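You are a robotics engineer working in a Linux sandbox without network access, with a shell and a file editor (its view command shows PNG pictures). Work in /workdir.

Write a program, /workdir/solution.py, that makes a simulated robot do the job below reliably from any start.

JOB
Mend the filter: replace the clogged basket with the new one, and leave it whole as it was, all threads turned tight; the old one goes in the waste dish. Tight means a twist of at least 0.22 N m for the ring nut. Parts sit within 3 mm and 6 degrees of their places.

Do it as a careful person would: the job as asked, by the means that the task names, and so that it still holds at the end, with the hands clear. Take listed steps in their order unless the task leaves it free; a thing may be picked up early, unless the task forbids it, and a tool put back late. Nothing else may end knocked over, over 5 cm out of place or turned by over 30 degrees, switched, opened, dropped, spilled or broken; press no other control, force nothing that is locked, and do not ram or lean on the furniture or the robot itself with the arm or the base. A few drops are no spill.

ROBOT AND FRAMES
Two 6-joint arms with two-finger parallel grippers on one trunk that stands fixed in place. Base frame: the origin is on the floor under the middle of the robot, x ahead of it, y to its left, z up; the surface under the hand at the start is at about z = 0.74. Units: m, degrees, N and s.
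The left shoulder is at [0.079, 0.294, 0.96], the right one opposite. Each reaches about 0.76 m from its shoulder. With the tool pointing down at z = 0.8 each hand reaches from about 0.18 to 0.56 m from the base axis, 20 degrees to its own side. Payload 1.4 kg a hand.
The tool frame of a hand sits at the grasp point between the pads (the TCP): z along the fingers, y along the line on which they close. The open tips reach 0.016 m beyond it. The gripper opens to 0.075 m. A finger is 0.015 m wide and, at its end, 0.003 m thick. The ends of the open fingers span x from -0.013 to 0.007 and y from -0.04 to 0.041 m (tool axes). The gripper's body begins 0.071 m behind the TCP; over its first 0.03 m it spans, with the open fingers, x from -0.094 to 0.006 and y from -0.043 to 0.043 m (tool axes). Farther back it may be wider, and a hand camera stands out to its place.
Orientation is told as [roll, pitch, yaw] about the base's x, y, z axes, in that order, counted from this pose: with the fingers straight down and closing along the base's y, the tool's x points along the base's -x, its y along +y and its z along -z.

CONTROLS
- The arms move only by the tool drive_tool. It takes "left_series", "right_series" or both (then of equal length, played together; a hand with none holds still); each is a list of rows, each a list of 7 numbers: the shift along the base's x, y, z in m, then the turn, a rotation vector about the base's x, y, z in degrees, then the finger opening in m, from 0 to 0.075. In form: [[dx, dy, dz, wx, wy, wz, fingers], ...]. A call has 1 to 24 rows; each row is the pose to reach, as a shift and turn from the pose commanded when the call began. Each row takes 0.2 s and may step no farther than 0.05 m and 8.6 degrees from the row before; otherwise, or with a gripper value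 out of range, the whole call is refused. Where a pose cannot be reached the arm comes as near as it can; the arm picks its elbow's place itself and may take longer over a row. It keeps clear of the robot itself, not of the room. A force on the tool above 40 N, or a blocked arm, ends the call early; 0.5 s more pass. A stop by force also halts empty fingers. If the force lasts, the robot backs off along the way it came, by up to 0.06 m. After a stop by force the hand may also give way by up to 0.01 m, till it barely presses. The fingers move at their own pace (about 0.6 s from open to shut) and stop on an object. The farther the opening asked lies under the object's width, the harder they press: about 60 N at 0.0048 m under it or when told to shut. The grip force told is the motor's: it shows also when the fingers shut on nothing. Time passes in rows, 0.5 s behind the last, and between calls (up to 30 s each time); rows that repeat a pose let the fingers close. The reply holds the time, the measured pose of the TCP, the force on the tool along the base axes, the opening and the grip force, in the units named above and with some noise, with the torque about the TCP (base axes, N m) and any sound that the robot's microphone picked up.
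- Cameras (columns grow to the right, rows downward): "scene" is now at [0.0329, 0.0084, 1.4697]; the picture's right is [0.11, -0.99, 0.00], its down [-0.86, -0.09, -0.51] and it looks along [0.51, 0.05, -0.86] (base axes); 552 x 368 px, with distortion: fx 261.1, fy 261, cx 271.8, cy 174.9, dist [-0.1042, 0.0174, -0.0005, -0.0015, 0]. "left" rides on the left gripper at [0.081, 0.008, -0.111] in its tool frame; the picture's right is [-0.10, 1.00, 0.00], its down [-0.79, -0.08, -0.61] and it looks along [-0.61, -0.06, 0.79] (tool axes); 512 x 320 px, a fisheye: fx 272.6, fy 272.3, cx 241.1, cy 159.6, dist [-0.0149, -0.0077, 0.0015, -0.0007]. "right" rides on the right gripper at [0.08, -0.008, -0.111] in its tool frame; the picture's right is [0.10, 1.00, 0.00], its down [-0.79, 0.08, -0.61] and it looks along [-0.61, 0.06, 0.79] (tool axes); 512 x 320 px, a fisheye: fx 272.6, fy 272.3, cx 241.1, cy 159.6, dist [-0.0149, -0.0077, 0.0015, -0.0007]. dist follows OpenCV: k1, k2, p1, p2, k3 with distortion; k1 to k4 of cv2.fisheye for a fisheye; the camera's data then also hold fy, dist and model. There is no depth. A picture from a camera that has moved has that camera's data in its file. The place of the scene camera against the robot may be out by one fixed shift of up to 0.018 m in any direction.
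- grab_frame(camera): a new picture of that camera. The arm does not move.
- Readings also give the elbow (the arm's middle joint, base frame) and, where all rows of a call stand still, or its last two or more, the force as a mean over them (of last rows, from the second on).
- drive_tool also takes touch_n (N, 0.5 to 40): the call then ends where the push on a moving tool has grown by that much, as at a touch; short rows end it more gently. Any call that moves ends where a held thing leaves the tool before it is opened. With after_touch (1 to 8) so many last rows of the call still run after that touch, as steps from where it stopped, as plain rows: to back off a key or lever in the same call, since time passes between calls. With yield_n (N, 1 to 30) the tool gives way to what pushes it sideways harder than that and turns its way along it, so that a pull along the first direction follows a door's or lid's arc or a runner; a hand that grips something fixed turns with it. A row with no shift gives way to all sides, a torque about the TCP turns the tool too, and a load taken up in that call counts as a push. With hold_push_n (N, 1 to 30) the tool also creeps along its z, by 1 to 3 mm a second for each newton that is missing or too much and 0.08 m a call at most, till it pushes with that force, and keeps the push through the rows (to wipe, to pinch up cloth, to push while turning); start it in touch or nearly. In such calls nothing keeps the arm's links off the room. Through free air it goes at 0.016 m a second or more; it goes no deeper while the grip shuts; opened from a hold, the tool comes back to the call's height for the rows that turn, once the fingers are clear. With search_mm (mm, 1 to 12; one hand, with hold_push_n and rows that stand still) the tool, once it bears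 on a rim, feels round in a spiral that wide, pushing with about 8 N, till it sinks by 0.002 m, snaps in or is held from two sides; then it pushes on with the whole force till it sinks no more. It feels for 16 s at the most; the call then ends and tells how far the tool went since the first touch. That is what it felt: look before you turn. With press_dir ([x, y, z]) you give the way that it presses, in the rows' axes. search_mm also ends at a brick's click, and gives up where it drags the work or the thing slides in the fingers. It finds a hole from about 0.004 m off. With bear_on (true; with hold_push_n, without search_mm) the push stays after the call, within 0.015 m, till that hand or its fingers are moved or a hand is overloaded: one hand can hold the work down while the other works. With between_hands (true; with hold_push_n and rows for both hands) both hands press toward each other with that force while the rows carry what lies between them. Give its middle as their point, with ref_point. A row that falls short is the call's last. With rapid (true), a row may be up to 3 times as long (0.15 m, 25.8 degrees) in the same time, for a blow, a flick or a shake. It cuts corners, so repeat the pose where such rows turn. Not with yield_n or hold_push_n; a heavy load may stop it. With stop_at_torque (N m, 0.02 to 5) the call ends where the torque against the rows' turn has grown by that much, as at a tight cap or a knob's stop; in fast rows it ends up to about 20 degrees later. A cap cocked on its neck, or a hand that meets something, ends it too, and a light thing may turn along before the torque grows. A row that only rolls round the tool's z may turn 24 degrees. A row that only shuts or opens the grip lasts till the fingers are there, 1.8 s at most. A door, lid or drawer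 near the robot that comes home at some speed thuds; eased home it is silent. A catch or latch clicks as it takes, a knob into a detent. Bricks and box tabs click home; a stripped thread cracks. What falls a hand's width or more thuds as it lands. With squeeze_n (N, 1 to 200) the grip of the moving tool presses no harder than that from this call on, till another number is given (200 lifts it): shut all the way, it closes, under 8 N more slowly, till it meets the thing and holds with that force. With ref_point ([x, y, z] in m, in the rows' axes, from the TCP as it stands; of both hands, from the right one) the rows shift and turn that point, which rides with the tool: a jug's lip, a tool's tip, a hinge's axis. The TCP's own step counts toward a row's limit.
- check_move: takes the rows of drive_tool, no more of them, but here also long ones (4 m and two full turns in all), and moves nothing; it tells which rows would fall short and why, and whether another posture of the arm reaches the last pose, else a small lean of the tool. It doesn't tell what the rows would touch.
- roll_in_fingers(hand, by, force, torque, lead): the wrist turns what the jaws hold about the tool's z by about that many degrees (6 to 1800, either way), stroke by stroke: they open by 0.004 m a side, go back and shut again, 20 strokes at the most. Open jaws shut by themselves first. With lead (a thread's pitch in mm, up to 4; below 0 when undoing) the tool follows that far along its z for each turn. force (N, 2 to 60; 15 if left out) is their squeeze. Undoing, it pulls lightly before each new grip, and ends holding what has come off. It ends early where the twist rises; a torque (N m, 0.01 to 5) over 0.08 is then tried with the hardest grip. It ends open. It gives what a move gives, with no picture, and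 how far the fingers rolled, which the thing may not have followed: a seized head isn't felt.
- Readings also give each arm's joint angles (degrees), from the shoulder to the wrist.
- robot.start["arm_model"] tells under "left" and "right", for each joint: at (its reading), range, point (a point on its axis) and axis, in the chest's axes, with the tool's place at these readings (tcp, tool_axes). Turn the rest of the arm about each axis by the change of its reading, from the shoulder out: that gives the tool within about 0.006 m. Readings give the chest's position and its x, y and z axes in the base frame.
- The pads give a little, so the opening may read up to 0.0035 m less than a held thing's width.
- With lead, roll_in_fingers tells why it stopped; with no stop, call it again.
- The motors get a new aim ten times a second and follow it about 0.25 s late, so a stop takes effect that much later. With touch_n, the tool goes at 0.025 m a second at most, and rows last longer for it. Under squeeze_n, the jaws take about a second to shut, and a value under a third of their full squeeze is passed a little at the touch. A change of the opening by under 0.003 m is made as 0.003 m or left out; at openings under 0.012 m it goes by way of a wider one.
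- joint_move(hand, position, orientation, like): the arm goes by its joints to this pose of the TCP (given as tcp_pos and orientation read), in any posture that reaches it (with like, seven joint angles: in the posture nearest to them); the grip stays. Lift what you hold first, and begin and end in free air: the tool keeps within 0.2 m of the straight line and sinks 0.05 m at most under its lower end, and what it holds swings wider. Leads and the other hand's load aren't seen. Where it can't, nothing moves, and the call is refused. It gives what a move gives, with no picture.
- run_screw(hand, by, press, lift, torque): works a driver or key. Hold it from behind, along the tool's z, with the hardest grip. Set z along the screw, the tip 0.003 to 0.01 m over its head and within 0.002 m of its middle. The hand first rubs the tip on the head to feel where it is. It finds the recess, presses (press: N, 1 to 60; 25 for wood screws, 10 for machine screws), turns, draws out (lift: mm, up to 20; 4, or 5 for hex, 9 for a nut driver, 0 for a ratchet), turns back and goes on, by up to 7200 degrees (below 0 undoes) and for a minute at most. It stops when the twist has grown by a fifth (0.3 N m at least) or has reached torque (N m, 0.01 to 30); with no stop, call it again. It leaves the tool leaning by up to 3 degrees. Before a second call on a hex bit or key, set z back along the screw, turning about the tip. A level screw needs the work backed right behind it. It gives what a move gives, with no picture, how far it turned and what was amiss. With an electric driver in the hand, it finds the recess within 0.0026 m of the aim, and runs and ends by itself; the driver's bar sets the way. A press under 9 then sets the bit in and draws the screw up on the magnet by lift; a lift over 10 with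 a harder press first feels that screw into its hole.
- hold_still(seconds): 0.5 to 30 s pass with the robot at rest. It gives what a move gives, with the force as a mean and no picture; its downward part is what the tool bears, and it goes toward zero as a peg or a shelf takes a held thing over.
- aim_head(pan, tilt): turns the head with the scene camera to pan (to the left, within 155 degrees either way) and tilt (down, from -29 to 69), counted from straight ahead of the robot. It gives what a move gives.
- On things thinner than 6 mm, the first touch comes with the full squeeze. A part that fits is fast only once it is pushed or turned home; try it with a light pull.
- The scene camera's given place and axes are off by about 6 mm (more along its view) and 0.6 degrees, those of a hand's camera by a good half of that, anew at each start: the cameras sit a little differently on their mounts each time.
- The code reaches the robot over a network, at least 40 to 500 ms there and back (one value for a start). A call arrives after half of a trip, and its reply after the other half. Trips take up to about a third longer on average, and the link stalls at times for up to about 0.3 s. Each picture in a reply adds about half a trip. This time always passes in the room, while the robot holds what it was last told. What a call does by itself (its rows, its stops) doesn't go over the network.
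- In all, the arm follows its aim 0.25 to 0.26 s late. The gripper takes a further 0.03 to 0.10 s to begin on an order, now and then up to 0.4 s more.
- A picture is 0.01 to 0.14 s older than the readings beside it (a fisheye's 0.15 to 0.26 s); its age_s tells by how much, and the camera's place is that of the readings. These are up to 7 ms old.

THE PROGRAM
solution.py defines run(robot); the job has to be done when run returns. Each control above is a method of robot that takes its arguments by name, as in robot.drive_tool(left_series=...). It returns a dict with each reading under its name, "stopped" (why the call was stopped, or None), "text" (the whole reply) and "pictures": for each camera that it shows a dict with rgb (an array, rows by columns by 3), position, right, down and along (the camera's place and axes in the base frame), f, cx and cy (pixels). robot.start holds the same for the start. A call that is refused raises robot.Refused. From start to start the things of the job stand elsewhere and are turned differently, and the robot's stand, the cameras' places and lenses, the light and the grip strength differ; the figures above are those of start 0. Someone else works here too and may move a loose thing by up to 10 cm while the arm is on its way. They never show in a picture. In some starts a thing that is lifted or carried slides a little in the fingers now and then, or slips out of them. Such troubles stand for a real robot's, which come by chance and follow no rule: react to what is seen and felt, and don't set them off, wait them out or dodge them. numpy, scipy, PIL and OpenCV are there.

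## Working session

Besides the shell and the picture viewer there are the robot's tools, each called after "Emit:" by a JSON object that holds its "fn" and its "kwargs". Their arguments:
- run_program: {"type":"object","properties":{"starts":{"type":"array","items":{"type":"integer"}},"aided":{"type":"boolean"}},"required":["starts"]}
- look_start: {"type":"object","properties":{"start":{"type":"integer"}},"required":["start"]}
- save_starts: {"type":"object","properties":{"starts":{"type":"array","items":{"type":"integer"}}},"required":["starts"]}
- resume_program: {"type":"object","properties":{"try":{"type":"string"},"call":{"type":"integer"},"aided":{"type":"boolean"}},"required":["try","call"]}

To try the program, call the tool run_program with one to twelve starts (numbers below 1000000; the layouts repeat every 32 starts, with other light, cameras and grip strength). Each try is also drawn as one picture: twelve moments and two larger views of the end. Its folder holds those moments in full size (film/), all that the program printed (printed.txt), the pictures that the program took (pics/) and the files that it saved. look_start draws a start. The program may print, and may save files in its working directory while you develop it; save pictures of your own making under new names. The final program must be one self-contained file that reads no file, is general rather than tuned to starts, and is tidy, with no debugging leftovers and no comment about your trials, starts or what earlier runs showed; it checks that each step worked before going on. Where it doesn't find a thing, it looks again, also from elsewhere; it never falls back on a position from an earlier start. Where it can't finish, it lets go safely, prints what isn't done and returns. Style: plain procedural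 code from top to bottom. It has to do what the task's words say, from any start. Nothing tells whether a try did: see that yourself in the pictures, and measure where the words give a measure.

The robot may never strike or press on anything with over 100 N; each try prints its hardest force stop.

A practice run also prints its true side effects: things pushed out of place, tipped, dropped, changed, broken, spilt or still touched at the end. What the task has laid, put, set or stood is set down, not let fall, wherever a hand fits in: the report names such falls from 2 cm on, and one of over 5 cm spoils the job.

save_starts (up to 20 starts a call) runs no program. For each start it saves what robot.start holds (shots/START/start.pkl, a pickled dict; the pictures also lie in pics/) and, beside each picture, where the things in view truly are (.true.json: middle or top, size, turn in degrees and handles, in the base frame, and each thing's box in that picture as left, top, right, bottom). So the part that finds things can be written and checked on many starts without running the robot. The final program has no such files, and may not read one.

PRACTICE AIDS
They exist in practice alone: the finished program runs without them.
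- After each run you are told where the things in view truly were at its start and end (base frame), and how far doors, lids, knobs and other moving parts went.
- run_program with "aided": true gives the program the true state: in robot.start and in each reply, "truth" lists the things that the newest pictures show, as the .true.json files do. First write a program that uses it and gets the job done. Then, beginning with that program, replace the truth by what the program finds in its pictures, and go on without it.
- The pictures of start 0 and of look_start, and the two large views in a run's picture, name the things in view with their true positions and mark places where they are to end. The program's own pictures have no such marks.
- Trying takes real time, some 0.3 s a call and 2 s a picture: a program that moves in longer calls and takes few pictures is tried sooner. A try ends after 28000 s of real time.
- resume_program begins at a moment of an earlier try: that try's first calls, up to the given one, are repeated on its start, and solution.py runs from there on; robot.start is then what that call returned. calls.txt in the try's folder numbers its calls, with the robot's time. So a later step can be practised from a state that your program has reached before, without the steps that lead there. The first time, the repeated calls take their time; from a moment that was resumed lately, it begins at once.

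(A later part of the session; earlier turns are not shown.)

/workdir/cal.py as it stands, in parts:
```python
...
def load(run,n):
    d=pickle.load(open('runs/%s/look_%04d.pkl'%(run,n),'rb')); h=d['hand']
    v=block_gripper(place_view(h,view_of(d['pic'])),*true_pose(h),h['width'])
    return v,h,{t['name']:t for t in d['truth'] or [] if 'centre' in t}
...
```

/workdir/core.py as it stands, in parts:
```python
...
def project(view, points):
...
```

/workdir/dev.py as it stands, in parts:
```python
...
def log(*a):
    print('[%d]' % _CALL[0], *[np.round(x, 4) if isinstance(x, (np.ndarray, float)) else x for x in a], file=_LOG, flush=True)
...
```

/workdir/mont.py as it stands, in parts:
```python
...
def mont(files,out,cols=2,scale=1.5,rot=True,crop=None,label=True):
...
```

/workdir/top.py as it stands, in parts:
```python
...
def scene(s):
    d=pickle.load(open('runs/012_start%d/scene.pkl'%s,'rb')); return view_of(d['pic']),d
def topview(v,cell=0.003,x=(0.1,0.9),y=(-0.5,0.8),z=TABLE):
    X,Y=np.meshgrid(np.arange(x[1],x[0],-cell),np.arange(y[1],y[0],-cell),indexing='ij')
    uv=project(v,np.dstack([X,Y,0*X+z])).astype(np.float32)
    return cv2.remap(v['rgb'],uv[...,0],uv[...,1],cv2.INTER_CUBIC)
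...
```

```bash
cd /workdir && cat dev.py mk mkr; for f in exp6.py exp7.py exp12.py exp13.py; do echo "#### $f"; cat $f; done; cat top.py
```

```text
# ---- development hooks
import pickle as _pk, time as _tm, re
_TXT = open('text.txt', 'w')
_LOG = open('log.txt', 'w')
_N = [0]
_CALL = [0]
def log(*a):
    print('[%d]' % _CALL[0], *[np.round(x, 4) if isinstance(x, (np.ndarray, float)) else x for x in a], file=_LOG, flush=True)
class Spy:
    def __init__(s, robot):
        s.r = robot; s.start = robot.start; s.Refused = robot.Refused; s.last = robot.start; s.truth = {}
        s.note(robot.start)
    def note(s, r):
        for t in r.get('truth', []):
            if 'centre' in t: s.truth[t['name']] = t
    def __getattr__(s, name):
        def call(**k):
            r = getattr(s.r, name)(**k); _CALL[0] += 1; s.note(r)
            if name == 'grab_frame':
                s.pic = r; s.n = _CALL[0]
            else:
                s.last = r
                if r['stopped']: log('STOP', r['stopped'])
                print('[%d]' % _CALL[0], name, {a: b for a, b in k.items() if 'series' not in a}, [len(b) for a, b in k.items() if 'series' in a], '\n' + r['text'], file=_TXT, flush=True)
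                for line in r['text'].split('\n'):
                    if not re.match(r'(time|(left|right)_[a-z_ ]*|(left|right) joints allow[^:]*|chest [a-z]*|head pan, tilt):', line): log('TEXT', line)
            return r
        return call
def state(hand, tag=''):
    p, R = true_pose(hand); e = Rotation.from_matrix(R @ TOOL_DOWN.T).as_euler('xyz', degrees=True)
    r = hand['robot'].last
    log(tag, 't', r['time'], 'tip', np.round(tip_of(hand) * 1e3, 1), np.round(e, 1), 'aim-read', np.round((hand['aim'][0] - hand['p']) * 1e3, 1), np.round(turn_of(hand['aim'][1] @ hand['R'].T) / DEG, 1), 'F', hand['force'], 'T', hand['torque'], 'w', hand['width'], r[hand['side'] + '_finger_force'])
_look = look
def look(hand):
    v = _look(hand); rb = hand['robot']; v['n'] = rb.n
    _pk.dump(dict(pic=rb.pic['pictures'][hand['side']], truth=rb.pic.get('truth'), hand={k: x for k, x in hand.items() if k != 'robot'}), open('look_%04d.pkl' % rb.n, 'wb'))
    return v
_FITS = []
_fit_shape = fit_shape
def fit_shape(view, shape, p, R, spread, *a, **k):
    f = _fit_shape(view, shape, p, R, spread, *a, **k)
    _pk.dump((view.get('n'), view['p'], view['R'], (np.packbits(view['blocked']), view['solids']), shape, p, R, spread, f), open('fits.pkl', 'ab'))
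    if f: log('  fit', len(shape), 'match %.2f n %d |z| %.1f' % (f['match'], f['count'], length(f['z'])), 'd', np.round((f['p'] - p) * 1e3, 1), np.round(turn_of(f['R'] @ R.T) / DEG, 1))
    else: log('  fit None')
    return f
TN = {'dome': 'filter dome', 'strainer': 'coarse strainer', 'unit': 'suction filter unit', 'dish': 'waste dish'}
def tr(robot, *names):
    for n in names:
        t = robot.truth.get(TN.get(n, n))
        if t: log('   truth', n, np.array(t['centre']) * 1e3, t['yaw'], t['tilt'])
def stroke0(hand, centre, a0, a1, rise=0.0, **kw):
    n = int(abs(a1 - a0) / (5 * DEG)) + 1
    aims = [aim_for(hand, posed(centre + UP * rise * (i + 1) / n, a0 + (a1 - a0) * (i + 1) / n)) for i in range(n)]
    return send(hand, aims, **kw)
def trace(hand, target):
    foot, axes = held_pose(hand); a = heading_to(hand, foot); M = turn(a * UP)
    log('    foot', np.round(((foot - target) @ M)[:2] * 1e3, 1), 'z %.1f' % ((foot[2] - TABLE) * 1e3), 'lag', np.round((hand['aim'][0] - hand['p']) @ M * 1e3, 1), 'lean', np.round((axes[:, 2] @ M)[:2] / DEG, 1), 'F', np.round(hand['force'] @ M, 1))
#!/bin/bash
cd /workdir; cat src/*.py > core.py; cat src/*.py dev.py "$@" > solution.py; python3 -m py_compile solution.py
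#!/usr/bin/env python3
"mkr RUN N exp.py : build a solution that can restore the state saved with look N"
import sys,pickle,base64,subprocess
run,n,exp=sys.argv[1:4]
d=pickle.load(open('runs/%s/look_%04d.pkl'%(run,int(n)),'rb')); d.pop('pic')
open('/workdir/tmp/saved.py','w').write('''import base64
SAVED = _pk.loads(base64.b64decode(%r))
def restore(robot):
    _CALL[0] = %d
    for t in SAVED['truth'] or []:
        if 'centre' in t: robot.truth[t['name']] = t
    h = dict(SAVED['hand'], robot=robot)
    robot.last = dict(time=0, left_finger_force=0, right_finger_force=0)
    return h
'''%(base64.b64encode(pickle.dumps(d)),int(n)))
subprocess.run(['./mk','tmp/saved.py',exp])
#### exp6.py
def stroke(hand, centre, a0, a1, rise=0.0, **kw):
    n = int(abs(a1 - a0) / (5 * DEG)) + 1
    aims = [aim_for(hand, posed(centre + UP * rise * (i + 1) / n, a0 + (a1 - a0) * (i + 1) / n)) for i in range(n)]
    return send(hand, aims, **kw)
def tr(robot, *names):
    for n in names:
        t = robot.truth[n]; log('   truth', n, np.array(t['centre']) * 1e3, t['yaw'], t['tilt'])
def run(robot):
    robot = Spy(robot)
    L, Rr = new_hand(robot, 'left'), new_hand(robot, 'right')
    log(find_mount(L), L['mount'][0], find_mount(Rr), Rr['mount'][0])
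    t = robot.truth['suction filter unit']
    WHOLE = UNIT + raised(NUT, 0.065) + raised(DOME, 0.081)
    for h in (L, Rr):
        h['error'][9:] = t['centre'][0], t['centre'][1], t['yaw'] * DEG
    U = unit_pose(L)[0]
    go(Rr, posed(np.array([0.25, -0.35, 1.0]), 0, 0))
    a = heading_to(L, U)
    for back, z, da, tilt in ((0.12, 0.2, 0, 10), (0.09, 0.13, 30, 30), (0.09, 0.13, -30, 30)):
        go(L, posed(U - back * level(a + da * DEG) + z * UP, a + da * DEG, tilt * DEG))
        sight_unit(L, look(L), WHOLE); state(L)
    go(L, posed(U + 0.10 * UP, a - 40 * DEG))
    sight_unit(L, look(L), WHOLE)
    z = 0.068
    for k in range(9):
        pose = posed(U + z * UP, a - 40 * DEG)
        go(L, pose); state(L, 'at nut')
        sight_unit(L, look(L), UNIT, 1.0)
        tr(robot, 'suction filter unit', 'ring nut')
        U = unit_pose(L)[0]; log('unit', L['error'][9:11], L['error'][11] / DEG)
        z = robot.truth['ring nut']['centre'][2] - 0.816 + 0.068
        pose = posed(U + z * UP, a - 40 * DEG)
        settle(L, pose); state(L, 'settled')
        set_jaws(L, 0, squeeze_n=20); state(L, 'grip')
        stroke(L, U + z * UP, a - 40 * DEG, a + 40 * DEG, 0.0008); state(L, 'turn')
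        set_jaws(L, WIDE); state(L, 'open')
        stroke(L, U + z * UP, a + 40 * DEG, a - 40 * DEG)
    look(L); tr(robot, 'suction filter unit', 'ring nut')
#### exp7.py
def run(robot):
    robot = Spy(robot)
    L = restore(robot)
    U = unit_pose(L)[0]; a = heading_to(L, U)
    z = 0.072
    for k in range(12):
        pose = posed(U + z * UP, a - 40 * DEG)
        go(L, pose); settle(L, pose)
        set_jaws(L, 0, squeeze_n=20)
        stroke0(L, U + z * UP, a - 40 * DEG, a + 40 * DEG, 0.0008); state(L, 'turn')
        go(L, posed(U + (z + 0.006) * UP, a + 40 * DEG), step=0.002); state(L, 'pull')
        look(L); tr(robot, 'suction filter unit', 'ring nut', 'filter dome')
        if robot.truth['ring nut']['centre'][2] - robot.truth['suction filter unit']['centre'][2] > 0.0405 + 0.0006 * k: break
        go(L, posed(U + z * UP, a + 40 * DEG), step=0.002)
        set_jaws(L, WIDE)
        stroke0(L, U + z * UP, a + 40 * DEG, a - 40 * DEG)
    for dz in (0.012, 0.02, 0.04, 0.07):
        go(L, posed(U + (z + dz) * UP, a + 40 * DEG), step=0.002); state(L, 'pull')
        look(L); tr(robot, 'suction filter unit', 'ring nut', 'filter dome')
#### exp12.py
TN = {'dome': 'filter dome', 'strainer': 'coarse strainer'}
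_tr = tr
def tr(robot, *names): _tr(robot, *[TN.get(n, n) for n in names])
def run(robot):
    robot = Spy(robot)
    L = restore(robot)
    L['mounted'] = {n: PARTS[n]['seat'] for n in ('clogged basket', 'strainer', 'splash cone', 'dome')}
    L['places'] = {'new basket': np.array([0.572, 0.335, 0.746])}
    p, R = true_pose(L)
    L['held'] = dict(name='ring nut', tilt=TILT, p=(tip_of(L) - 0.003 * UP - p) @ R, R=R.T)
    draw_out(L)
    set_down(L, np.array([0.45, 0.54, TABLE]))
    for name, spot in (('dome', (0.42, 0.44)), ('splash cone', (0.44, 0.27)), ('strainer', (0.38, 0.35))):
        log('==', name)
        take_off(L, name); draw_out(L); set_down(L, over(spot, 0)); tr(robot, name)
    log('== old')
    take_off(L, 'clogged basket', 40 * DEG); draw_out(L)
    set_down(L, np.array([0.50, -0.105, 0.746]))
    for name in ('new basket', 'strainer', 'splash cone', 'dome', 'ring nut'):
        log('==', name)
        fetch(L, name); put_on(L); release(L); look(L); tr(robot, name, 'suction filter unit')
#### exp13.py
def run(robot):
    robot = Spy(robot)
    L = restore(robot)
    z = 0.075
    t0 = _tm.time()
    for k in range(15):
        U = unit_pose(L)[0]; a = heading_to(L, U)
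        if k == 0: stroke0(L, U + z * UP, a, a + 40 * DEG)
        f, v = sight_all(L, 1.0)
        U = unit_pose(L)[0]
        fit = sight_part(L, v, 'ring nut', over(U, L['mounted']['ring nut']), np.eye(3), doubt(0.3, 0.3, 1.5, 0.5))
        if fit: L['mounted']['ring nut'] = fit['p'][2] - TABLE
        log('NUT z', L['mounted']['ring nut'] * 1e3, 'unit', L['error'][11] / DEG, 'wall', _tm.time() - t0); tr(robot, 'ring nut', 'unit')
        z = L['mounted']['ring nut'] + 0.005
        pose = posed(U + z * UP, a + 40 * DEG)
        settle(L, pose, 1 * MM, 2 * MM)
        set_jaws(L, 0, squeeze_n=20)
        c = U + (tip_of(L)[2] - TABLE - 0.004) * UP
        if k < 11:
            stroke0(L, c, a + 40 * DEG, a - 40 * DEG); state(L, 'turn')
        else:
            for j in range(8):
                stroke0(L, c, a + (40 - 10 * j) * DEG, a + (30 - 10 * j) * DEG); state(L, 'turn')
        set_jaws(L, WIDE)
        stroke0(L, U + z * UP, a - 40 * DEG, a + 40 * DEG)
    look(L); tr(robot, 'ring nut', 'unit')
from core import *
import pickle
from mont import mont
def scene(s):
    d=pickle.load(open('runs/012_start%d/scene.pkl'%s,'rb')); return view_of(d['pic']),d
def topview(v,cell=0.003,x=(0.1,0.9),y=(-0.5,0.8),z=TABLE):
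    X,Y=np.meshgrid(np.arange(x[1],x[0],-cell),np.arange(y[1],y[0],-cell),indexing='ij')
    uv=project(v,np.dstack([X,Y,0*X+z])).astype(np.float32)
    return cv2.remap(v['rgb'],uv[...,0],uv[...,1],cv2.INTER_CUBIC)
if __name__=='__main__':
    ims=[]
    for s in range(12):
        v,d=scene(s); im=topview(v,0.0025)[...,::-1].copy()
        for r in (0.3,0.6): cv2.circle(im,(int(0.5/0.0025),int(0.84/0.0025)),int(r/0.0025),(0,255,255),1)
        cv2.putText(im,str(s),(3,14),0,0.5,(0,255,255),1); ims.append(im)
    mont(ims,'tmp/a.png',3,1,rot=False)
```

```bash
cd /workdir && python3 top.py && cat mont.py looks.py showfits.py && ls runs && python3 -c "
import pickle
d=pickle.load(open('runs/012_start0/scene.pkl','rb'))
print(d.keys())
for t in d['truth']: print(t)
print({k:v for k,v in d['pic'].items() if k!='rgb'})
"; ls shots | head -40; ls shots/0 shots/0/pics
```

```text
import sys,cv2,numpy as np
def mont(files,out,cols=2,scale=1.5,rot=True,crop=None,label=True):
    ims=[]
    for f in files:
        im=cv2.imread(f) if isinstance(f,str) else f
        if crop: im=im[crop[1]:crop[3],crop[0]:crop[2]]
        if rot and (not isinstance(f,str) or 'scene' not in f): im=im[::-1,::-1]
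        im=cv2.resize(im,None,fx=scale,fy=scale,interpolation=cv2.INTER_CUBIC)
        if label and isinstance(f,str): cv2.putText(im,f.split('/')[-1][:-4],(3,14),0,0.5,(0,255,255),1)
        ims.append(im)
    H=max(i.shape[0] for i in ims);W=max(i.shape[1] for i in ims)
    ims=[cv2.copyMakeBorder(i,0,H-i.shape[0],0,W-i.shape[1],0) for i in ims]
    while len(ims)%cols: ims.append(np.zeros_like(ims[0]))
    cv2.imwrite(out,np.vstack([np.hstack(ims[i:i+cols]) for i in range(0,len(ims),cols)]))
if __name__=='__main__':
    mont(sys.argv[4:],sys.argv[1],int(sys.argv[2]),float(sys.argv[3]))
def plot(series,W=1100,H=230,cols=None):
    "series: list of (y array, colour, dotted)"
    im=np.full((H,W,3),255,np.uint8)
    lo=min(np.nanmin(s[0]) for s in series); hi=max(np.nanmax(s[0]) for s in series)+1e-9
    n=max(len(s[0]) for s in series)
    st=10**np.floor(np.log10((hi-lo)/2)); st*=2 if (hi-lo)/st>10 else 1
    for v in np.arange(np.ceil(lo/st)*st,hi,st):
        y=int(H-10-(v-lo)/(hi-lo)*(H-20)); cv2.line(im,(40,y),(W,y),(225,225,225),1); cv2.putText(im,'%.3g'%round(v,6),(0,y+4),0,0.4,(0,0,0),1)
    for y,c,dot in series:
        P=np.c_[45+np.arange(len(y))*(W-50)/max(n-1,1),H-10-(np.array(y)-lo)/(hi-lo)*(H-20)].astype(np.int32)
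        if dot:
            for p in P: cv2.circle(im,tuple(int(v) for v in p),1,c,-1)
        else: cv2.polylines(im,[P],False,c,1,cv2.LINE_AA)
    return im
COL=[(0,0,220),(0,160,0),(220,0,0),(0,170,220),(200,0,200),(0,0,0),(160,160,0)]
import sys,pickle,cv2,numpy as np
from mont import mont
run=sys.argv[1]; cols=int(sys.argv[2]); s=float(sys.argv[3]); crop=[int(x) for x in sys.argv[4].split(',')] if sys.argv[4]!='-' else None
ims=[]
for n in sys.argv[5:]:
    d=pickle.load(open('runs/%s/look_%04d.pkl'%(run,int(n)),'rb')); im=d['pic']['rgb'][::-1,::-1,::-1]
    if crop: im=im[crop[1]:crop[3],crop[0]:crop[2]]
    im=cv2.resize((255*(im/255.)**0.8).astype(np.uint8),None,fx=s,fy=s,interpolation=cv2.INTER_CUBIC); cv2.putText(im,n,(3,14),0,0.5,(0,255,255),1); ims.append(im)
mont(ims,'tmp/a.png',cols,1,rot=False)
import sys,pickle,glob
from core import *
from mont import mont
def fits(run):
    f=open(run+'/fits.pkl','rb'); out=[]
    while True:
        try: out.append(pickle.load(f))
        except EOFError: return out
def getview(run,n):
    d=pickle.load(open(run+'/look_%04d.pkl'%n,'rb')); return view_of(d['pic']),d
def overlay(v,shape,p,R,s=3,half=90,im=None,centre=None,dots=True):
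    P,T,O=outline(v,shape,p,R); uv,n=image_edges(v,P,T,O); seen=pixel_index(v,uv)[2]
    im=cv2.resize(v['rgb'][...,::-1],None,fx=s,fy=s,interpolation=cv2.INTER_CUBIC)
    if len(uv) and dots:
      off,cl=nearest_edges(v,uv,n,2)
      for u,o,c,k in zip((uv+.5)*s-.5,off,cl,seen):
        if k: cv2.circle(im,(int(u[0]*16),int(u[1]*16)),14,(0,255,255) if abs(o)<.7 and c>.1 else (0,0,255) if c>.1 else (255,0,255),-1,cv2.LINE_AA,4)
    if half:
        c=(uv[seen].min(0)+uv[seen].max(0))/2 if seen.any() else v['c']
        c=np.clip(c,half,np.array(v['rgb'].shape[1::-1])-half); a=((c-half)*s).astype(int)
        im=im[a[1]:a[1]+int(2*half*s),a[0]:a[0]+int(2*half*s)]
    return im[::-1,::-1].copy() if v['fisheye'] else im
def draw(run,F,s=2.5,half=90):
    n,vp,vR,bl,shape,p,R,spread,f=F
    v,d=getview(run,n); v['p']=vp; v['R']=vR; v['solids']=bl[1]; v['blocked']=np.unpackbits(bl[0])[:v['blocked'].size].reshape(v['blocked'].shape)
    if f: p,R=f['p'],f['R']
    im=overlay(v,shape,p,R,s,half)
    cv2.putText(im,'%d %s %s'%(n,d['hand']['side'][0] if d['hand'] else 's','%.2f'%f['match'] if f else 'None'),(3,14),0,0.5,(0,255,255),1)
    return im
if __name__=='__main__':
    run=sys.argv[1]; lo,hi=int(sys.argv[2]),int(sys.argv[3]); s=float(sys.argv[4]) if len(sys.argv)>4 else 2; half=int(sys.argv[5]) if len(sys.argv)>5 else 90
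    ims=[draw(run,F,s,half) for F in fits(run) if F[0] and lo<=F[0]<=hi]
    mont(ims,'tmp/a.png',max(1,int(1650/ims[0].shape[1])),1,rot=False)
003_start0
004_start0
004_start2
004_start4
005_start2
006_start4
007_start4
008_start4
009_start4
010_start4
011_start4
012_start0
012_start1
012_start10
012_start11
012_start2
012_start3
012_start4
012_start5
012_start6
012_start7
012_start8
012_start9
013_start4
014_start4
015_start4
dict_keys(['pic', 'truth', 'L'])
{'name': 'suction filter unit', 'centre': [0.409, 0.139, 0.783], 'size': [0.16, 0.11, 0.086], 'yaw': -46.0, 'tilt': 0, 'foot_top_z': [0.74, 0.826]}
{'name': 'new basket', 'centre': [0.471, 0.313, 0.791], 'size': [0.035, 0.035, 0.09], 'yaw': -157.0, 'tilt': 0, 'foot_top_z': [0.746, 0.836]}
{'name': 'coarse strainer', 'centre': [0.409, 0.139, 0.822], 'size': [0.035, 0.035, 0.044], 'yaw': -46.0, 'tilt': 0, 'foot_top_z': [0.8, 0.844]}
{'name': 'splash cone', 'centre': [0.409, 0.139, 0.853], 'size': [0.033, 0.033, 0.019], 'yaw': -46.0, 'tilt': 0, 'foot_top_z': [0.844, 0.863]}
{'name': 'filter dome', 'centre': [0.409, 0.139, 0.848], 'size': [0.053, 0.053, 0.055], 'yaw': -46.0, 'tilt': 0, 'foot_top_z': [0.821, 0.876]}
{'name': 'ring nut', 'centre': [0.409, 0.139, 0.816], 'size': [0.062, 0.062, 0.023], 'yaw': -46.0, 'tilt': 0, 'foot_top_z': [0.805, 0.828]}
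{'name': 'clogged basket', 'centre': [0.409, 0.139, 0.821], 'size': [0.035, 0.035, 0.09], 'yaw': -46.0, 'tilt': 0, 'foot_top_z': [0.776, 0.866]}
{'name': 'waste dish', 'top': [0.424, -0.124, 0.746], 'size': [0.114, 0.094], 'yaw': -69.0}
{'name': 'blue spares tray', 'centre': [0.451, 0.345, 0.745], 'size': [0.11, 0.1, 0.011], 'yaw': -112.0, 'tilt': 0, 'foot_top_z': [0.74, 0.751]}
{'name': 'waste dish', 'centre': [0.424, -0.124, 0.753], 'size': [0.12, 0.1, 0.027], 'yaw': -69.0, 'tilt': 0, 'foot_top_z': [0.74, 0.767]}
{'position': array([0.0386, 0.0148, 1.4762]), 'right': array([ 0.173 , -0.9849,  0.    ]), 'down': array([-0.8063, -0.1417, -0.5743]), 'along': array([ 0.5657,  0.0994, -0.8186]), 'f': 261.1, 'cx': 271.8, 'cy': 174.9, 'fy': 261.0, 'dist': array([-0.1042,  0.0174, -0.0005, -0.0015,  0.    ]), 'model': 'radial', 'age_s': 0.097}
0
1
10
11
12
13
14
15
16
17
18
19
2
20
21
22
23
24
25
26
27
28
29
3
30
31
4
5
6
7
8
9
shots/0:
pics
start.pkl

shots/0/pics:
000_left.json
000_left.png
000_left.true.json
000_right.json
000_right.png
000_right.true.json
000_scene.json
000_scene.png
000_scene.true.json
```

View /workdir/tmp/a.png

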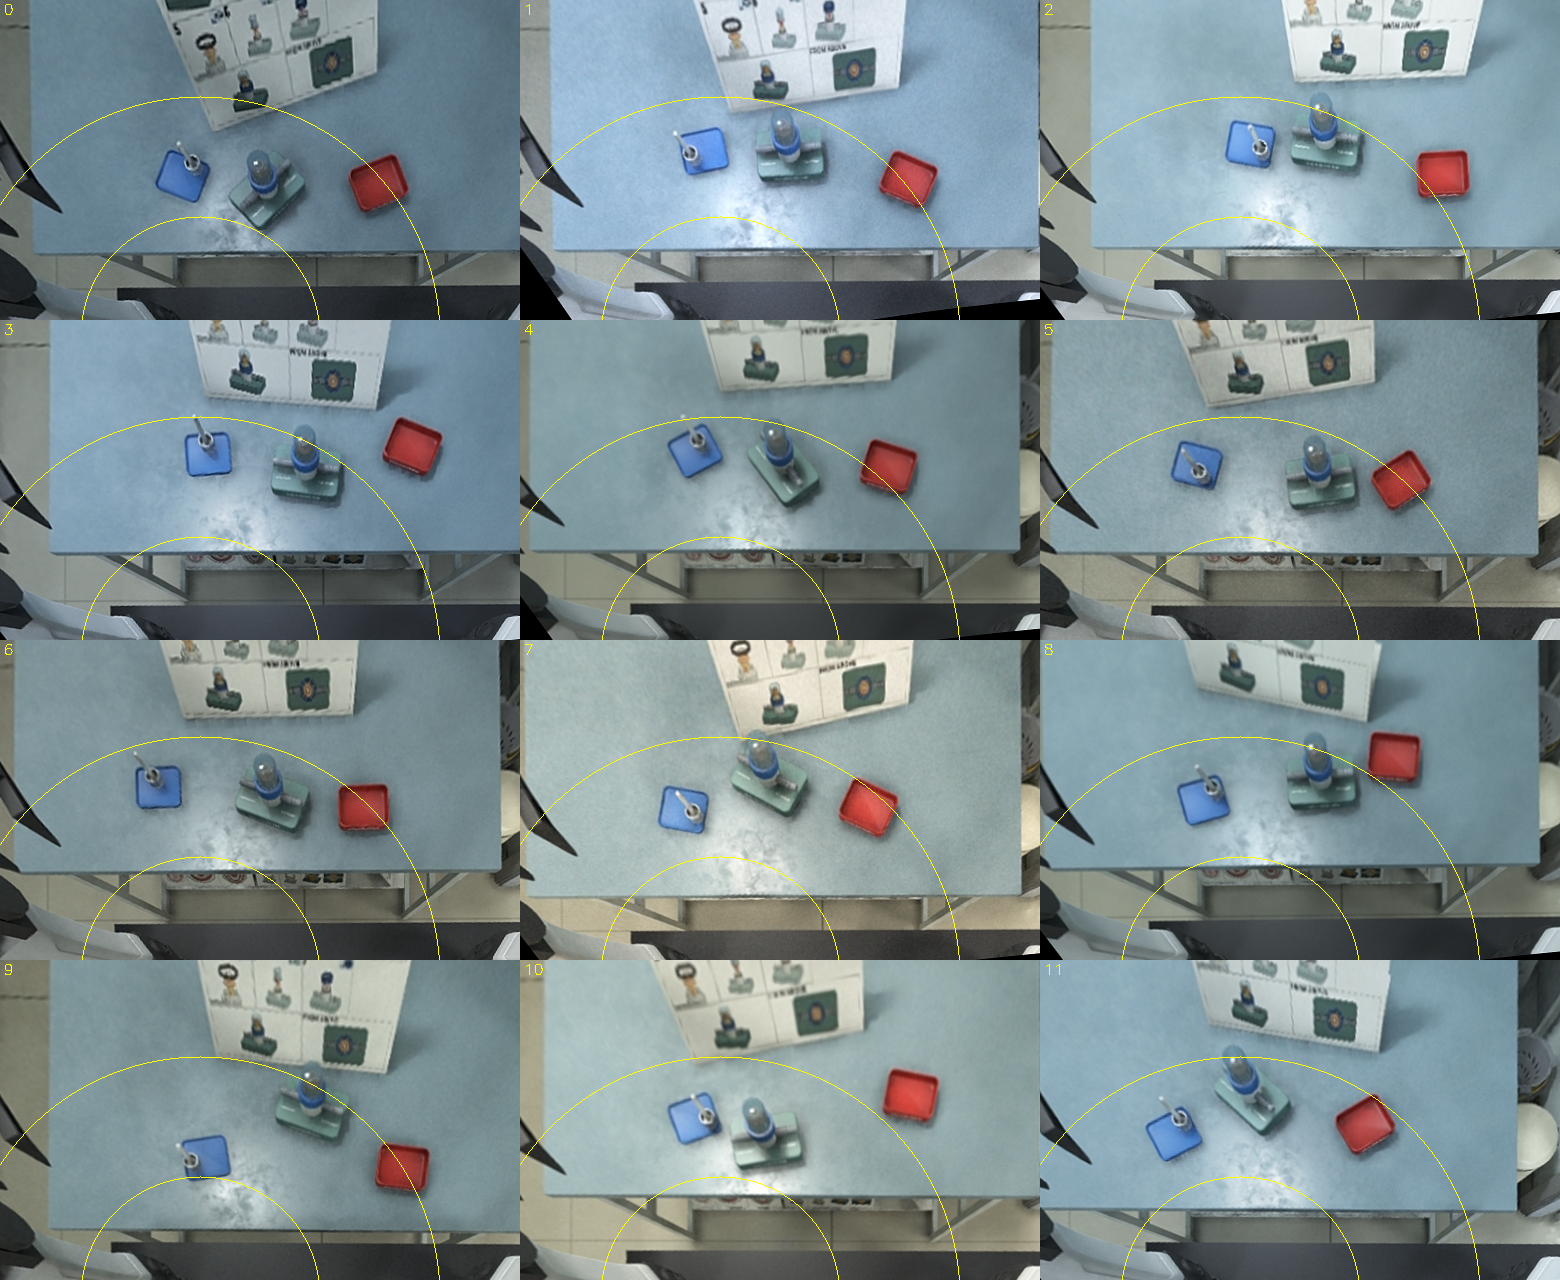

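```bash
cd /workdir && grep -v "fit " runs/015_start4/log.txt | cut -c1-230 | tail -62; sed -n 1,30p runs/015_start4/text.txt | cut -c1-250
```

```text
[536] NUT z 68.047 unit -143.2695 wall 161.4706
[536]    truth ring nut [513. 132. 819.] 27.0 0
[536]    truth unit [513. 132. 783.] -143.0 0
[539] turn t 917.2 tip [514.1 129.9 812.3] [  0.4 -30.3 -59.6] aim-read [-0.9 -1.9 -4.1] [-0.1  0.6 -1.2] F [-2.1  1.2  0.6] T [-0.18  0.18 -0.03] w 0.0612 16.4
[542] NUT z 67.6446 unit -143.2119 wall 187.2678
[542]    truth ring nut [513. 132. 819.] -52.0 0
[542]    truth unit [513. 132. 783.] -143.0 0
[545] turn t 931.7 tip [514.1 132.6 813.1] [  0.4 -29.8 -59.2] aim-read [ 1.3 -3.6 -4.3] [-0.2  0.4 -1.3] F [2.1 0.5 1. ] T [-0.03  0.22  0.08] w 0.0612 15.8
[548] NUT z 67.3533 unit -143.0845 wall 214.0995
[548]    truth ring nut [513. 132. 819.] -131.0 0
[548]    truth unit [513. 132. 783.] -143.0 0
[551] turn t 946.1 tip [514.1 129.6 812.2] [  0.7 -30.  -59.7] aim-read [ 0.3 -1.9 -4.2] [-0.4  0.9 -1.1] F [ 0.   1.  -0.2] T [-0.19  0.28  0.07] w 0.0612 15.9
[554] NUT z 66.7387 unit -143.2864 wall 241.5386
[554]    truth ring nut [513. 132. 818.] 150.0 0
[554]    truth unit [513. 132. 783.] -143.0 0
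[558] turn t 962.0 tip [514.2 131.5 810.1] [  0.8 -30.1 -60.2] aim-read [-0.1 -1.2 -4.9] [-0.   0.8 -1. ] F [-0.4 -0.1  0.9] T [-0.09  0.15  0.04] w 0.0616 16.2
[561] NUT z 66.3122 unit -143.0839 wall 270.3837
[561]    truth ring nut [513. 132. 818.] 71.0 0
[561]    truth unit [513. 132. 783.] -143.0 0
[564] turn t 974.1 tip [513.6 130.6 810.6] [  0.3 -30.5  10.7] aim-read [ 0.4 -2.1 -5.2] [-0.2  0.6 -1. ] F [-4.8  2.9  1.6] T [-0.35 -0.24  0.01] w 0.0612 16.0
[565] turn t 975.4 tip [513.6 129.9 810.6] [  0.5 -30.4   0.9] aim-read [ 0.4 -1.5 -5.3] [-0.3  0.6 -1.3] F [-1.   1.9  4.4] T [-0.36 -0.11  0.08] w 0.0612 16.1
[566] turn t 977.0 tip [513.5 129.7 810.2] [  0.5 -30.2  -9.4] aim-read [ 0.5 -1.3 -4.8] [-0.3  0.5 -1. ] F [-3.5  1.6  2.9] T [-0.33 -0.13  0.07] w 0.0612 15.7
[567] turn t 978.6 tip [513.4 130.3 810.2] [  0.4 -30.2 -19.4] aim-read [ 0.6 -1.9 -4.9] [-0.1  0.4 -1. ] F [-4.1  2.4  3.2] T [-0.31 -0.11  0.06] w 0.0612 15.5
[568] turn t 979.9 tip [513.8 130.4 810.1] [  0.4 -30.  -29.3] aim-read [ 0.2 -2.1 -4.8] [-0.1  0.3 -1.1] F [-2.5  1.1  1.2] T [-0.18  0.11  0.02] w 0.0612 15.5
[569] turn t 981.3 tip [513.5 129.2 810.1] [  0.5 -30.3 -39.4] aim-read [ 0.5 -1.  -4.5] [-0.   0.6 -1.1] F [-4.9  2.1  1.7] T [-0.31  0.04  0.13] w 0.0612 16.1
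[570] turn t 982.6 tip [514.1 129.2 810.3] [  0.5 -30.2 -49.5] aim-read [-0.  -1.  -4.7] [-0.   0.6 -0.9] F [-3.9  2.5  2.2] T [-0.23  0.01 -0.03] w 0.0612 15.9
[571] turn t 984.1 tip [514.4 130.9 810.2] [  0.6 -30.  -59.5] aim-read [-0.3 -2.6 -4.6] [-0.1  0.6 -1. ] F [-4.1  1.6  0.9] T [-0.02  0.09  0.07] w 0.0612 16.4
[574] NUT z 65.849 unit -143.3078 wall 321.5972
[574]    truth ring nut [513. 132. 817.] -8.0 0
[574]    truth unit [513. 132. 783.] -143.0 0
[576] turn t 995.1 tip [511.6 129.6 811.5] [  0.7 -29.9  10.4] aim-read [ 3.2 -1.  -6. ] [-0.3  0.1 -0.9] F [0.5 0.6 2.5] T [-0.35 -0.05  0.08] w 0.0612 15.9
[577] turn t 996.4 tip [512.1 130.8 811.5] [  0.7 -29.6   0.4] aim-read [ 2.7 -2.1 -6. ] [-0.3 -0.1 -0.9] F [-0.2  0.6  2.1] T [-0.29 -0.02  0.06] w 0.0612 16.5
[578] turn t 998.3 tip [512.  130.6 811.3] [  0.8 -29.3  -9.4] aim-read [ 2.9 -1.9 -5.9] [-0.5 -0.3 -1. ] F [-0.6  1.3  4.2] T [-0.24  0.05  0.05] w 0.0612 16.0
[579] turn t 1000.0 tip [512.8 132.2 811.3] [  0.6 -29.6 -19.5] aim-read [ 2.2 -3.5 -5.7] [-0.4  0.1 -0.9] F [ 1.5 -0.7  3.5] T [-0.02  0.13  0.07] w 0.0612 15.7
[580] turn t 1001.5 tip [512.5 131.2 810.9] [  0.7 -29.3 -29.6] aim-read [ 2.5 -2.5 -5.3] [-0.6  0.1 -0.8] F [-3.2  1.7  1.2] T [-0.18  0.08  0.07] w 0.0612 15.8
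[581] turn t 1002.9 tip [513.  131.9 811. ] [  0.7 -29.5 -39.7] aim-read [ 2.  -3.3 -5.3] [-0.5  0.3 -0.8] F [-2.8  1.9  1.5] T [-0.08  0.11  0.  ] w 0.0612 16.1
[582] turn t 1004.3 tip [513.1 130.7 810.7] [  0.7 -29.2 -49.9] aim-read [ 1.9 -2.  -5. ] [-0.7  0.3 -0.5] F [-7.6  2.3  2.3] T [ 0.06 -0.3   0.04] w 0.0612 15.7
[583] turn t 1005.8 tip [513.9 132.7 810.9] [  0.8 -29.3 -59.6] aim-read [ 1.2 -4.1 -5.1] [-0.7  0.6 -0.8] F [-1.1  0.7  0.1] T [0.01 0.14 0.08] w 0.0612 15.9
[586] NUT z 65.5841 unit -143.149 wall 380.7343
[586]    truth ring nut [513. 132. 817.] -87.0 0
[586]    truth unit [513. 132. 783.] -143.0 0
[588] turn t 1016.7 tip [513.8 131.8 809.7] [  0.3 -30.7  10.2] aim-read [ 0.5 -3.5 -5.4] [-0.3  0.7 -1. ] F [ 0.1 -0.8  2.1] T [-0.09 -0.12  0.07] w 0.0612 16.0
[589] turn t 1018.0 tip [513.  129.6 809.7] [  0.4 -30.1   0.2] aim-read [ 1.1 -1.5 -5.5] [-0.3  0.2 -1. ] F [-1.2  0.7  1.7] T [-0.31 -0.1   0.09] w 0.0612 16.4
[590] turn t 1019.5 tip [513.3 130.2 809.7] [  0.4 -30.   -9.7] aim-read [ 0.9 -2.  -5.5] [-0.3  0.2 -1.2] F [-0.5 -0.2  3.7] T [-0.2   0.01  0.06] w 0.0612 16.2
[591] turn t 1020.9 tip [513.6 131.1 809.7] [  0.4 -30.2 -19.4] aim-read [ 0.7 -2.9 -5.5] [-0.2  0.4 -1.4] F [2.1 0.1 2.4] T [-0.15  0.02  0.08] w 0.0612 16.0
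[592] turn t 1022.2 tip [513.5 130.4 809.5] [  0.4 -30.3 -29.6] aim-read [ 0.8 -2.3 -5.2] [-0.1  0.5 -1.2] F [-1.   1.4  0.6] T [-0.11  0.14  0.11] w 0.0612 16.4
[593] turn t 1023.7 tip [514.  130.8 809.6] [  0.5 -30.2 -38.7] aim-read [ 0.4 -2.6 -5.3] [-0.2  0.5 -2.1] F [-0.9 -0.3  0.2] T [-0.16  0.09  0.26] w 0.0612 15.7
[594] turn t 1025.8 tip [515.9 127.1 809.3] [  0.4 -30.6 -48.9] aim-read [-1.5  0.8 -4.6] [ 0.2  0.8 -2. ] F [-3.   0.4  1.2] T [-0.03 -0.12  0.17] w 0.0605 15.9
[595] turn t 1027.2 tip [516.9 127.  809. ] [  0.2 -30.7 -57.4] aim-read [-2.4  0.9 -4.2] [ 0.4  0.7 -3.4] F [-2.3 -1.5  0.3] T [ 0.   -0.05  0.62] w 0.0612 18.2
[598] NUT z 65.0763 unit -143.3398 wall 436.0196
[598]    truth ring nut [513. 132. 816.] -154.0 0
[598]    truth unit [513. 132. 783.] -143.0 0
[602] turn t 1040.1 tip [515.7 132.2 808.9] [ -0.2 -30.7  12.9] aim-read [-2.1 -2.5 -5.4] [ 0.1  1.1 -3.2] F [ 2.3 -1.9  2.5] T [0.17 0.   0.62] w 0.0608 16.4
[603] turn t 1041.4 tip [519.3 132.4 808.6] [ -0.3 -31.5   3.9] aim-read [-5.5 -2.5 -4.7] [ 0.3  1.9 -4.1] F [-1.5 -1.1  0.9] T [-0.01  0.06  0.72] w 0.0616 20.1
[604] turn t 1042.9 tip [514.7 129.6 808. ] [  0.4 -30.7  -8.4] aim-read [-1.1 -0.1 -4.4] [-0.   1.1 -2.1] F [-2.9  2.2  2.8] T [-0.23 -0.1   0.36] w 0.0608 15.9
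[605] turn t 1044.3 tip [518.  131.1 807.8] [ -0.2 -30.9 -16. ] aim-read [-4.2 -1.5 -4. ] [ 0.5  1.2 -4.3] F [-1.3 -1.7  0.1] T [ 0.06 -0.04  0.79] w 0.0612 19.5
[606] turn t 1045.6 tip [516.1 129.  807.4] [  0.1 -30.6 -26.8] aim-read [-2.3  0.5 -3.7] [ 0.3  1.  -3.7] F [-3.9  1.   0.6] T [-0.05 -0.04  0.61] w 0.0616 20.6
[607] turn t 1047.8 tip [519.8 128.  808.1] [  0.4 -31.2 -37.4] aim-read [-6.   1.4 -4. ] [ 0.6  1.5 -3.2] F [ 3.2 -3.  -0.2] T [ 0.16 -0.08  0.7 ] w 0.0605 16.2
[608] turn t 1049.3 tip [515.2 129.3 807.7] [  0.  -30.2 -47.3] aim-read [-1.5  0.1 -4. ] [ 0.3  0.5 -3.1] F [-2.5 -0.1  0. ] T [-0.09  0.05  0.46] w 0.0616 20.6
[609] turn t 1050.8 tip [515.1 128.9 807.8] [  0.4 -30.2 -58.8] aim-read [-1.5  0.3 -4.2] [ 0.2  0.7 -1.7] F [-3.  -1.4  0.2] T [ 0.1  -0.11  0.31] w 0.0608 16.3
[612]    truth ring nut [511. 134. 816.] -160.0 0
[612]    truth unit [511. 134. 783.] -147.0 0
[494] drive_tool {} [9] 
time: 809.4
left_tcp_pos: [0.5093, 0.1388, 0.8249]
left_orientation: [5.7, -26.0, 13.0]
left_wrist_force: [-4.4, 2.3, -0.4]
left_torque: [-0.01, -0.04, -0.01]
left_width: 0.0749
left_finger_force: 0.1
left_joint angles: [23.7, 43.2, 0.0, 81.2, 37.6, 109.9, 34.9]
left_elbow: [0.244, 0.219, 1.152]
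right_tcp_pos: [0.2492, -0.35, 1.0166]
right_orientation: [-0.1, -0.1, 0.0]
right_wrist_force: [-0.1, 0.2, -0.5]
right_torque: [0.0, 0.0, -0.04]
right_width: 0.0749
right_finger_force: 0.0
right_joint angles: [-12.1, -6.9, 0.0, 102.7, 84.1, 90.0, -12.1]
right_elbow: [0.049, -0.2979, 1.2219]
left joints allow a turn about the tool's z of: [160.0, -80.0]
chest position: [-0.0, 0.0002, 0.9601]
chest axes: [[1.0, 0.0, 0.0], [0.0, 1.0, 0.0], [0.0, 0.0, 1.0]]
head pan, tilt: [6.8, 55.8]
[496] drive_tool {} [1] 
time: 811.1
left_tcp_pos: [0.5083, 0.1352, 0.8257]
left_orientation: [5.6, -26.1, 13.0]
left_wrist_force: [0.2, 0.0, 0.4]
left_torque: [-0.01, 0.01, -0.04]
left_width: 0.0749
left_finger_force: 0.1
```

```bash
cd /workdir && grep -E "turn|truth ring|truth suct" runs/008_start4/log.txt | cut -c1-230 | head -24; ls runs/015_start4 | grep -v look_; cat runs/015_start4/calls.txt | tail -12 | cut -c1-200
```

```text
[13]    truth suction filter unit [513. 132. 783.] -143.0 0
[13]    truth ring nut [513. 132. 816.] -143.0 0
[18] turn t 29.7 tip [512.5 132.1 806.9] [  0.8 -30.3  18.6] aim-read [-1.1 -2.3 -0.9] [-0.7  0.3  0.5] F [-0.9  0.8  0.6] T [ 0.25  0.05 -0.03] w 0.0612 15.9
[22]    truth suction filter unit [513. 132. 783.] -143.0 0
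[22]    truth ring nut [513. 132. 817.] -64.0 0
[34] turn t 55.3 tip [512.1 132.4 809. ] [  0.3 -29.6  18. ] aim-read [2.6 1.3 2.5] [-0.2 -0.7  1.4] F [-2.1  0.3 -0.7] T [ 0.13  0.13 -0.08] w 0.0616 15.9
[38]    truth suction filter unit [513. 132. 783.] -143.0 0
[38]    truth ring nut [513. 132. 817.] 15.0 0
[44] turn t 74.5 tip [512.3 131.8 809.9] [  0.1 -29.8  18.5] aim-read [ 0.9  1.9 -3.5] [0.1 0.2 1. ] F [-0.4 -0.2 -0.8] T [ 0.2   0.15 -0.05] w 0.0608 15.4
[48]    truth suction filter unit [513. 132. 783.] -143.0 0
[48]    truth ring nut [513. 132. 818.] 94.0 0
[57] turn t 96.7 tip [513.7 133.3 813.2] [ -0.2 -29.6  18.6] aim-read [2.1 0.1 0.5] [ 0.1 -0.3  1.4] F [-1.5 -0.5 -0.4] T [ 0.38  0.21 -0.06] w 0.0616 16.1
[61]    truth suction filter unit [513. 132. 783.] -143.0 0
[61]    truth ring nut [513. 132. 818.] 173.0 0
[69] turn t 117.7 tip [511.8 132.8 809.7] [  0.2 -29.8  18.4] aim-read [-0.2  0.7 -1.6] [0.1 0.2 1.1] F [ 3.5 -1.  -0.6] T [ 0.31  0.19 -0.05] w 0.0608 15.8
[73]    truth suction filter unit [513. 132. 783.] -143.0 0
[73]    truth ring nut [513. 132. 819.] -108.0 0
[85] turn t 143.1 tip [511.6 131.5 810.9] [  0.2 -29.8  18.5] aim-read [4.  1.2 3.1] [-0.2 -0.7  1.1] F [-3.1  2.4 -1.1] T [ 0.04 -0.04 -0.1 ] w 0.0616 16.4
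[89]    truth suction filter unit [513. 132. 783.] -143.0 0
[89]    truth ring nut [513. 132. 819.] -29.0 0
[96] turn t 163.8 tip [511.9 133.  810.6] [  0.1 -29.4  19.1] aim-read [1.6 1.  1.2] [ 0.3 -0.5  0.6] F [ 3.  -2.  -0.2] T [ 0.19  0.   -0.02] w 0.0608 15.7
[100]    truth suction filter unit [513. 132. 783.] -143.0 0
[100]    truth ring nut [513. 132. 820.] 50.0 0
[102] turn t 178.4 tip [512.7 133.3 813. ] [  0.4 -29.7  17.7] aim-read [ 1.   0.7 -1.7] [-0.4 -0.3  1.3] F [-2.   0.4  0.5] T [ 0.37  0.12 -0.07] w 0.0616 15.4
calls.txt
film
film.png
fits.pkl
log.txt
pics
printed.txt
solution.py
text.txt
601 1038.4 s drive_tool
602 1040.1 s drive_tool
603 1041.4 s drive_tool
604 1042.9 s drive_tool
605 1044.3 s drive_tool
606 1045.6 s drive_tool
607 1047.8 s drive_tool
608 1049.3 s drive_tool
609 1050.8 s drive_tool
610 1052.4 s drive_tool
611 1056.7 s drive_tool
612 1057.1 s grab_frame
```

```bash
cd /workdir && cat > t10.py <<'E'
from top import *
def px(v,p):
    uv=project(v,np.array(p)); u,w=np.round(uv).astype(int); return v['rgb'][w-1:w+2,u-1:u+2].reshape(-1,3).mean(0)
ims=[]
for s in range(12):
    v,d=scene(s); im=topview(v,0.004).astype(np.float32)+1
    r,g,b=cv2.split(im)
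    blue=np.log(b/np.sqrt(r*g)); red=np.log(r/np.sqrt(b*g))
    t=np.median(im[60:140,60:250].reshape(-1,3),0)
    sh=cv2.GaussianBlur(np.log(im+8),(0,0),1.0)
    gr=np.sqrt((cv2.Sobel(sh,cv2.CV_32F,1,0)**2+cv2.Sobel(sh,cv2.CV_32F,0,1)**2).mean(2))/8
    print(s,t,np.round(np.log(t[2]/np.sqrt(t[0]*t[1])),2),np.round(np.percentile(blue,[99,99.5,99.9]),2),np.round(np.percentile(red,[99,99.5,99.9]),2),np.round(np.percentile(gr,[25,50]),4))
    if s in (0,1,5,7,9,10):
        ims+= [cv2.cvtColor(np.clip(x*255,0,255).astype(np.uint8),cv2.COLOR_GRAY2BGR) for x in (blue,gr/0.06)]
mont(ims,'tmp/a.png',4,1.25,rot=False)
E
python3 t10.py
python3 - <<'E'
import json,glob,numpy as np
for s in range(32):
    T={}
    for f in glob.glob('/workdir/shots/%d/pics/*.true.json'%s):
        j=json.load(open(f))
        for t in (j if isinstance(j,list) else j['things']):
            if 'centre' in t: T[t['name']]=np.array(t['centre'][:2])
    L,R=np.array([.06,.3]),np.array([.06,-.3])
    f=lambda n,o: '%.2f'%np.linalg.norm(T[n]-o) if n in T else ' -- '
    print(s,'unit',T.get('suction filter unit'),f('suction filter unit',L),f('suction filter unit',R),'dish',T.get('waste dish'),f('waste dish',L),f('waste dish',R),'new',T.get('new basket'),f('new basket',L))
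E
```

```text
0 [101. 125. 141.] 0.23 [0.59 0.71 0.85] [0.91 1.03 1.32] [0.0047 0.0085]
1 [151. 177. 203.] 0.22 [0.53 0.65 0.77] [0.81 0.97 1.14] [0.0046 0.0084]
2 [152. 180. 197.] 0.17 [0.47 0.57 0.72] [0.94 1.06 1.32] [0.0034 0.0067]
3 [131. 159. 180.] 0.22 [0.51 0.63 0.85] [0.9  1.02 1.35] [0.0037 0.0079]
4 [124. 146. 153.] 0.13 [0.41 0.56 0.68] [0.87 1.04 1.29] [0.0037 0.008 ]
5 [132. 152. 160.] 0.12 [0.41 0.59 0.68] [0.93 1.08 1.34] [0.0057 0.0108]
6 [123. 143. 148.] 0.11 [0.42 0.59 0.68] [0.88 1.07 1.4 ] [0.0044 0.0093]
7 [160. 175. 174.] 0.04 [0.35 0.46 0.57] [0.86 1.08 1.38] [0.0047 0.0086]
8 [129. 154. 164.] 0.15 [0.47 0.57 0.7 ] [0.82 0.99 1.26] [0.0038 0.0084]
9 [127. 148. 152.] 0.1 [0.43 0.53 0.61] [0.94 1.11 1.33] [0.0044 0.0081]
10 [163. 181. 181.] 0.05 [0.27 0.4  0.5 ] [0.98 1.11 1.26] [0.0035 0.0068]
11 [135. 162. 176.] 0.17 [0.48 0.59 0.78] [0.75 0.91 1.25] [0.0038 0.0081]
0 unit [0.409 0.139] 0.38 0.56 dish [ 0.424 -0.124] 0.56 0.40 new [0.471 0.313] 0.41
1 unit [0.491 0.118] 0.47 0.60 dish [ 0.43  -0.169] 0.60 0.39 new [0.49  0.356] 0.43
2 unit [0.516 0.087] 0.50 0.60 dish [ 0.439 -0.194] 0.62 0.39 new [0.497 0.242] 0.44
3 unit [0.502 0.03 ] 0.52 0.55 dish [ 0.565 -0.226] 0.73 0.51 new [0.576 0.269] 0.52
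4 unit [0.513 0.132] 0.48 0.63 dish [ 0.513 -0.121] 0.62 0.49 new [0.572 0.335] 0.51
5 unit [0.488 0.094] 0.47 0.58 dish [ 0.492 -0.102] 0.59 0.48 new [0.504 0.384] 0.45
6 unit [0.486 0.116] 0.46 0.60 dish [ 0.465 -0.104] 0.57 0.45 new [0.54  0.403] 0.49
7 unit [0.54  0.166] 0.50 0.67 dish [ 0.474 -0.069] 0.55 0.47 new [0.46  0.346] 0.40
8 unit [0.511 0.084] 0.50 0.59 dish [ 0.569 -0.089] 0.64 0.55 new [0.495 0.34 ] 0.44
9 unit [0.509 0.018] 0.53 0.55 dish [ 0.368 -0.201] 0.59 0.32 new [0.377 0.306] 0.32
10 unit [0.444 0.169] 0.41 0.61 dish [ 0.553 -0.174] 0.68 0.51 new [0.494 0.307] 0.43
11 unit [0.535 0.248] 0.48 0.73 dish [ 0.469 -0.021] 0.52 0.50 new [0.473 0.417] 0.43
12 unit [0.506 0.069] 0.50 0.58 dish [ 0.617 -0.145] 0.71 0.58 new [0.608 0.353] 0.55
13 unit [0.496 0.03 ] 0.51 0.55 dish [ 0.419 -0.261] 0.67 0.36 new [0.434 0.26 ] 0.38
14 unit [0.506 0.029] 0.52 0.55 dish [ 0.512 -0.199] 0.67 0.46 new [0.487 0.263] 0.43
15 unit [0.494 0.152] 0.46 0.63 dish [ 0.495 -0.125] 0.61 0.47 new [0.477 0.361] 0.42
16 unit [0.522 0.068] 0.52 0.59 dish [ 0.562 -0.195] 0.71 0.51 new [0.52  0.306] 0.46
17 unit [0.49 0.1 ] 0.47 0.59 dish [ 0.55 -0.13] 0.65 0.52 new [0.549 0.375] 0.49
18 unit [0.483 0.093] 0.47 0.58 dish [ 0.435 -0.168] 0.60 0.40 new [0.421 0.354] 0.37
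19 unit [0.484 0.172] 0.44 0.63 dish [ 0.411 -0.074] 0.51 0.42 new [0.395 0.406] 0.35
20 unit [0.502 0.11 ] 0.48 0.60 dish [ 0.493 -0.107] 0.59 0.47 new [0.521 0.377] 0.47
21 unit [0.472 0.138] 0.44 0.60 dish [ 0.533 -0.127] 0.64 0.50 new [0.564 0.348] 0.51
22 unit [0.44  0.204] 0.39 0.63 dish [ 0.538 -0.122] 0.64 0.51 new [0.559 0.345] 0.50
23 unit [0.295 0.188] 0.26 0.54 dish [ 0.402 -0.077] 0.51 0.41 new [0.371 0.43 ] 0.34
24 unit [0.543 0.263] 0.48 0.74 dish [ 0.516 -0.056] 0.58 0.52 new [0.46  0.423] 0.42
25 unit [0.41  0.128] 0.39 0.55 dish [ 0.385 -0.144] 0.55 0.36 new [0.412 0.291] 0.35
26 unit [0.498 0.087] 0.49 0.58 dish [ 0.503 -0.193] 0.66 0.46 new [0.485 0.273] 0.43
27 unit [0.488 0.118] 0.47 0.60 dish [ 0.452 -0.137] 0.59 0.42 new [0.463 0.294] 0.40
28 unit [0.498 0.232] 0.44 0.69 dish [ 0.492 -0.055] 0.56 0.50 new [0.503 0.452] 0.47
29 unit [0.518 0.115] 0.49 0.62 dish [ 0.589 -0.161] 0.70 0.55 new [0.587 0.369] 0.53
30 unit [0.489 0.089] 0.48 0.58 dish [ 0.556 -0.132] 0.66 0.52 new [0.484 0.361] 0.43
31 unit [0.477 0.079] 0.47 0.56 dish [ 0.526 -0.167] 0.66 0.48 new [0.44  0.364] 0.39
```

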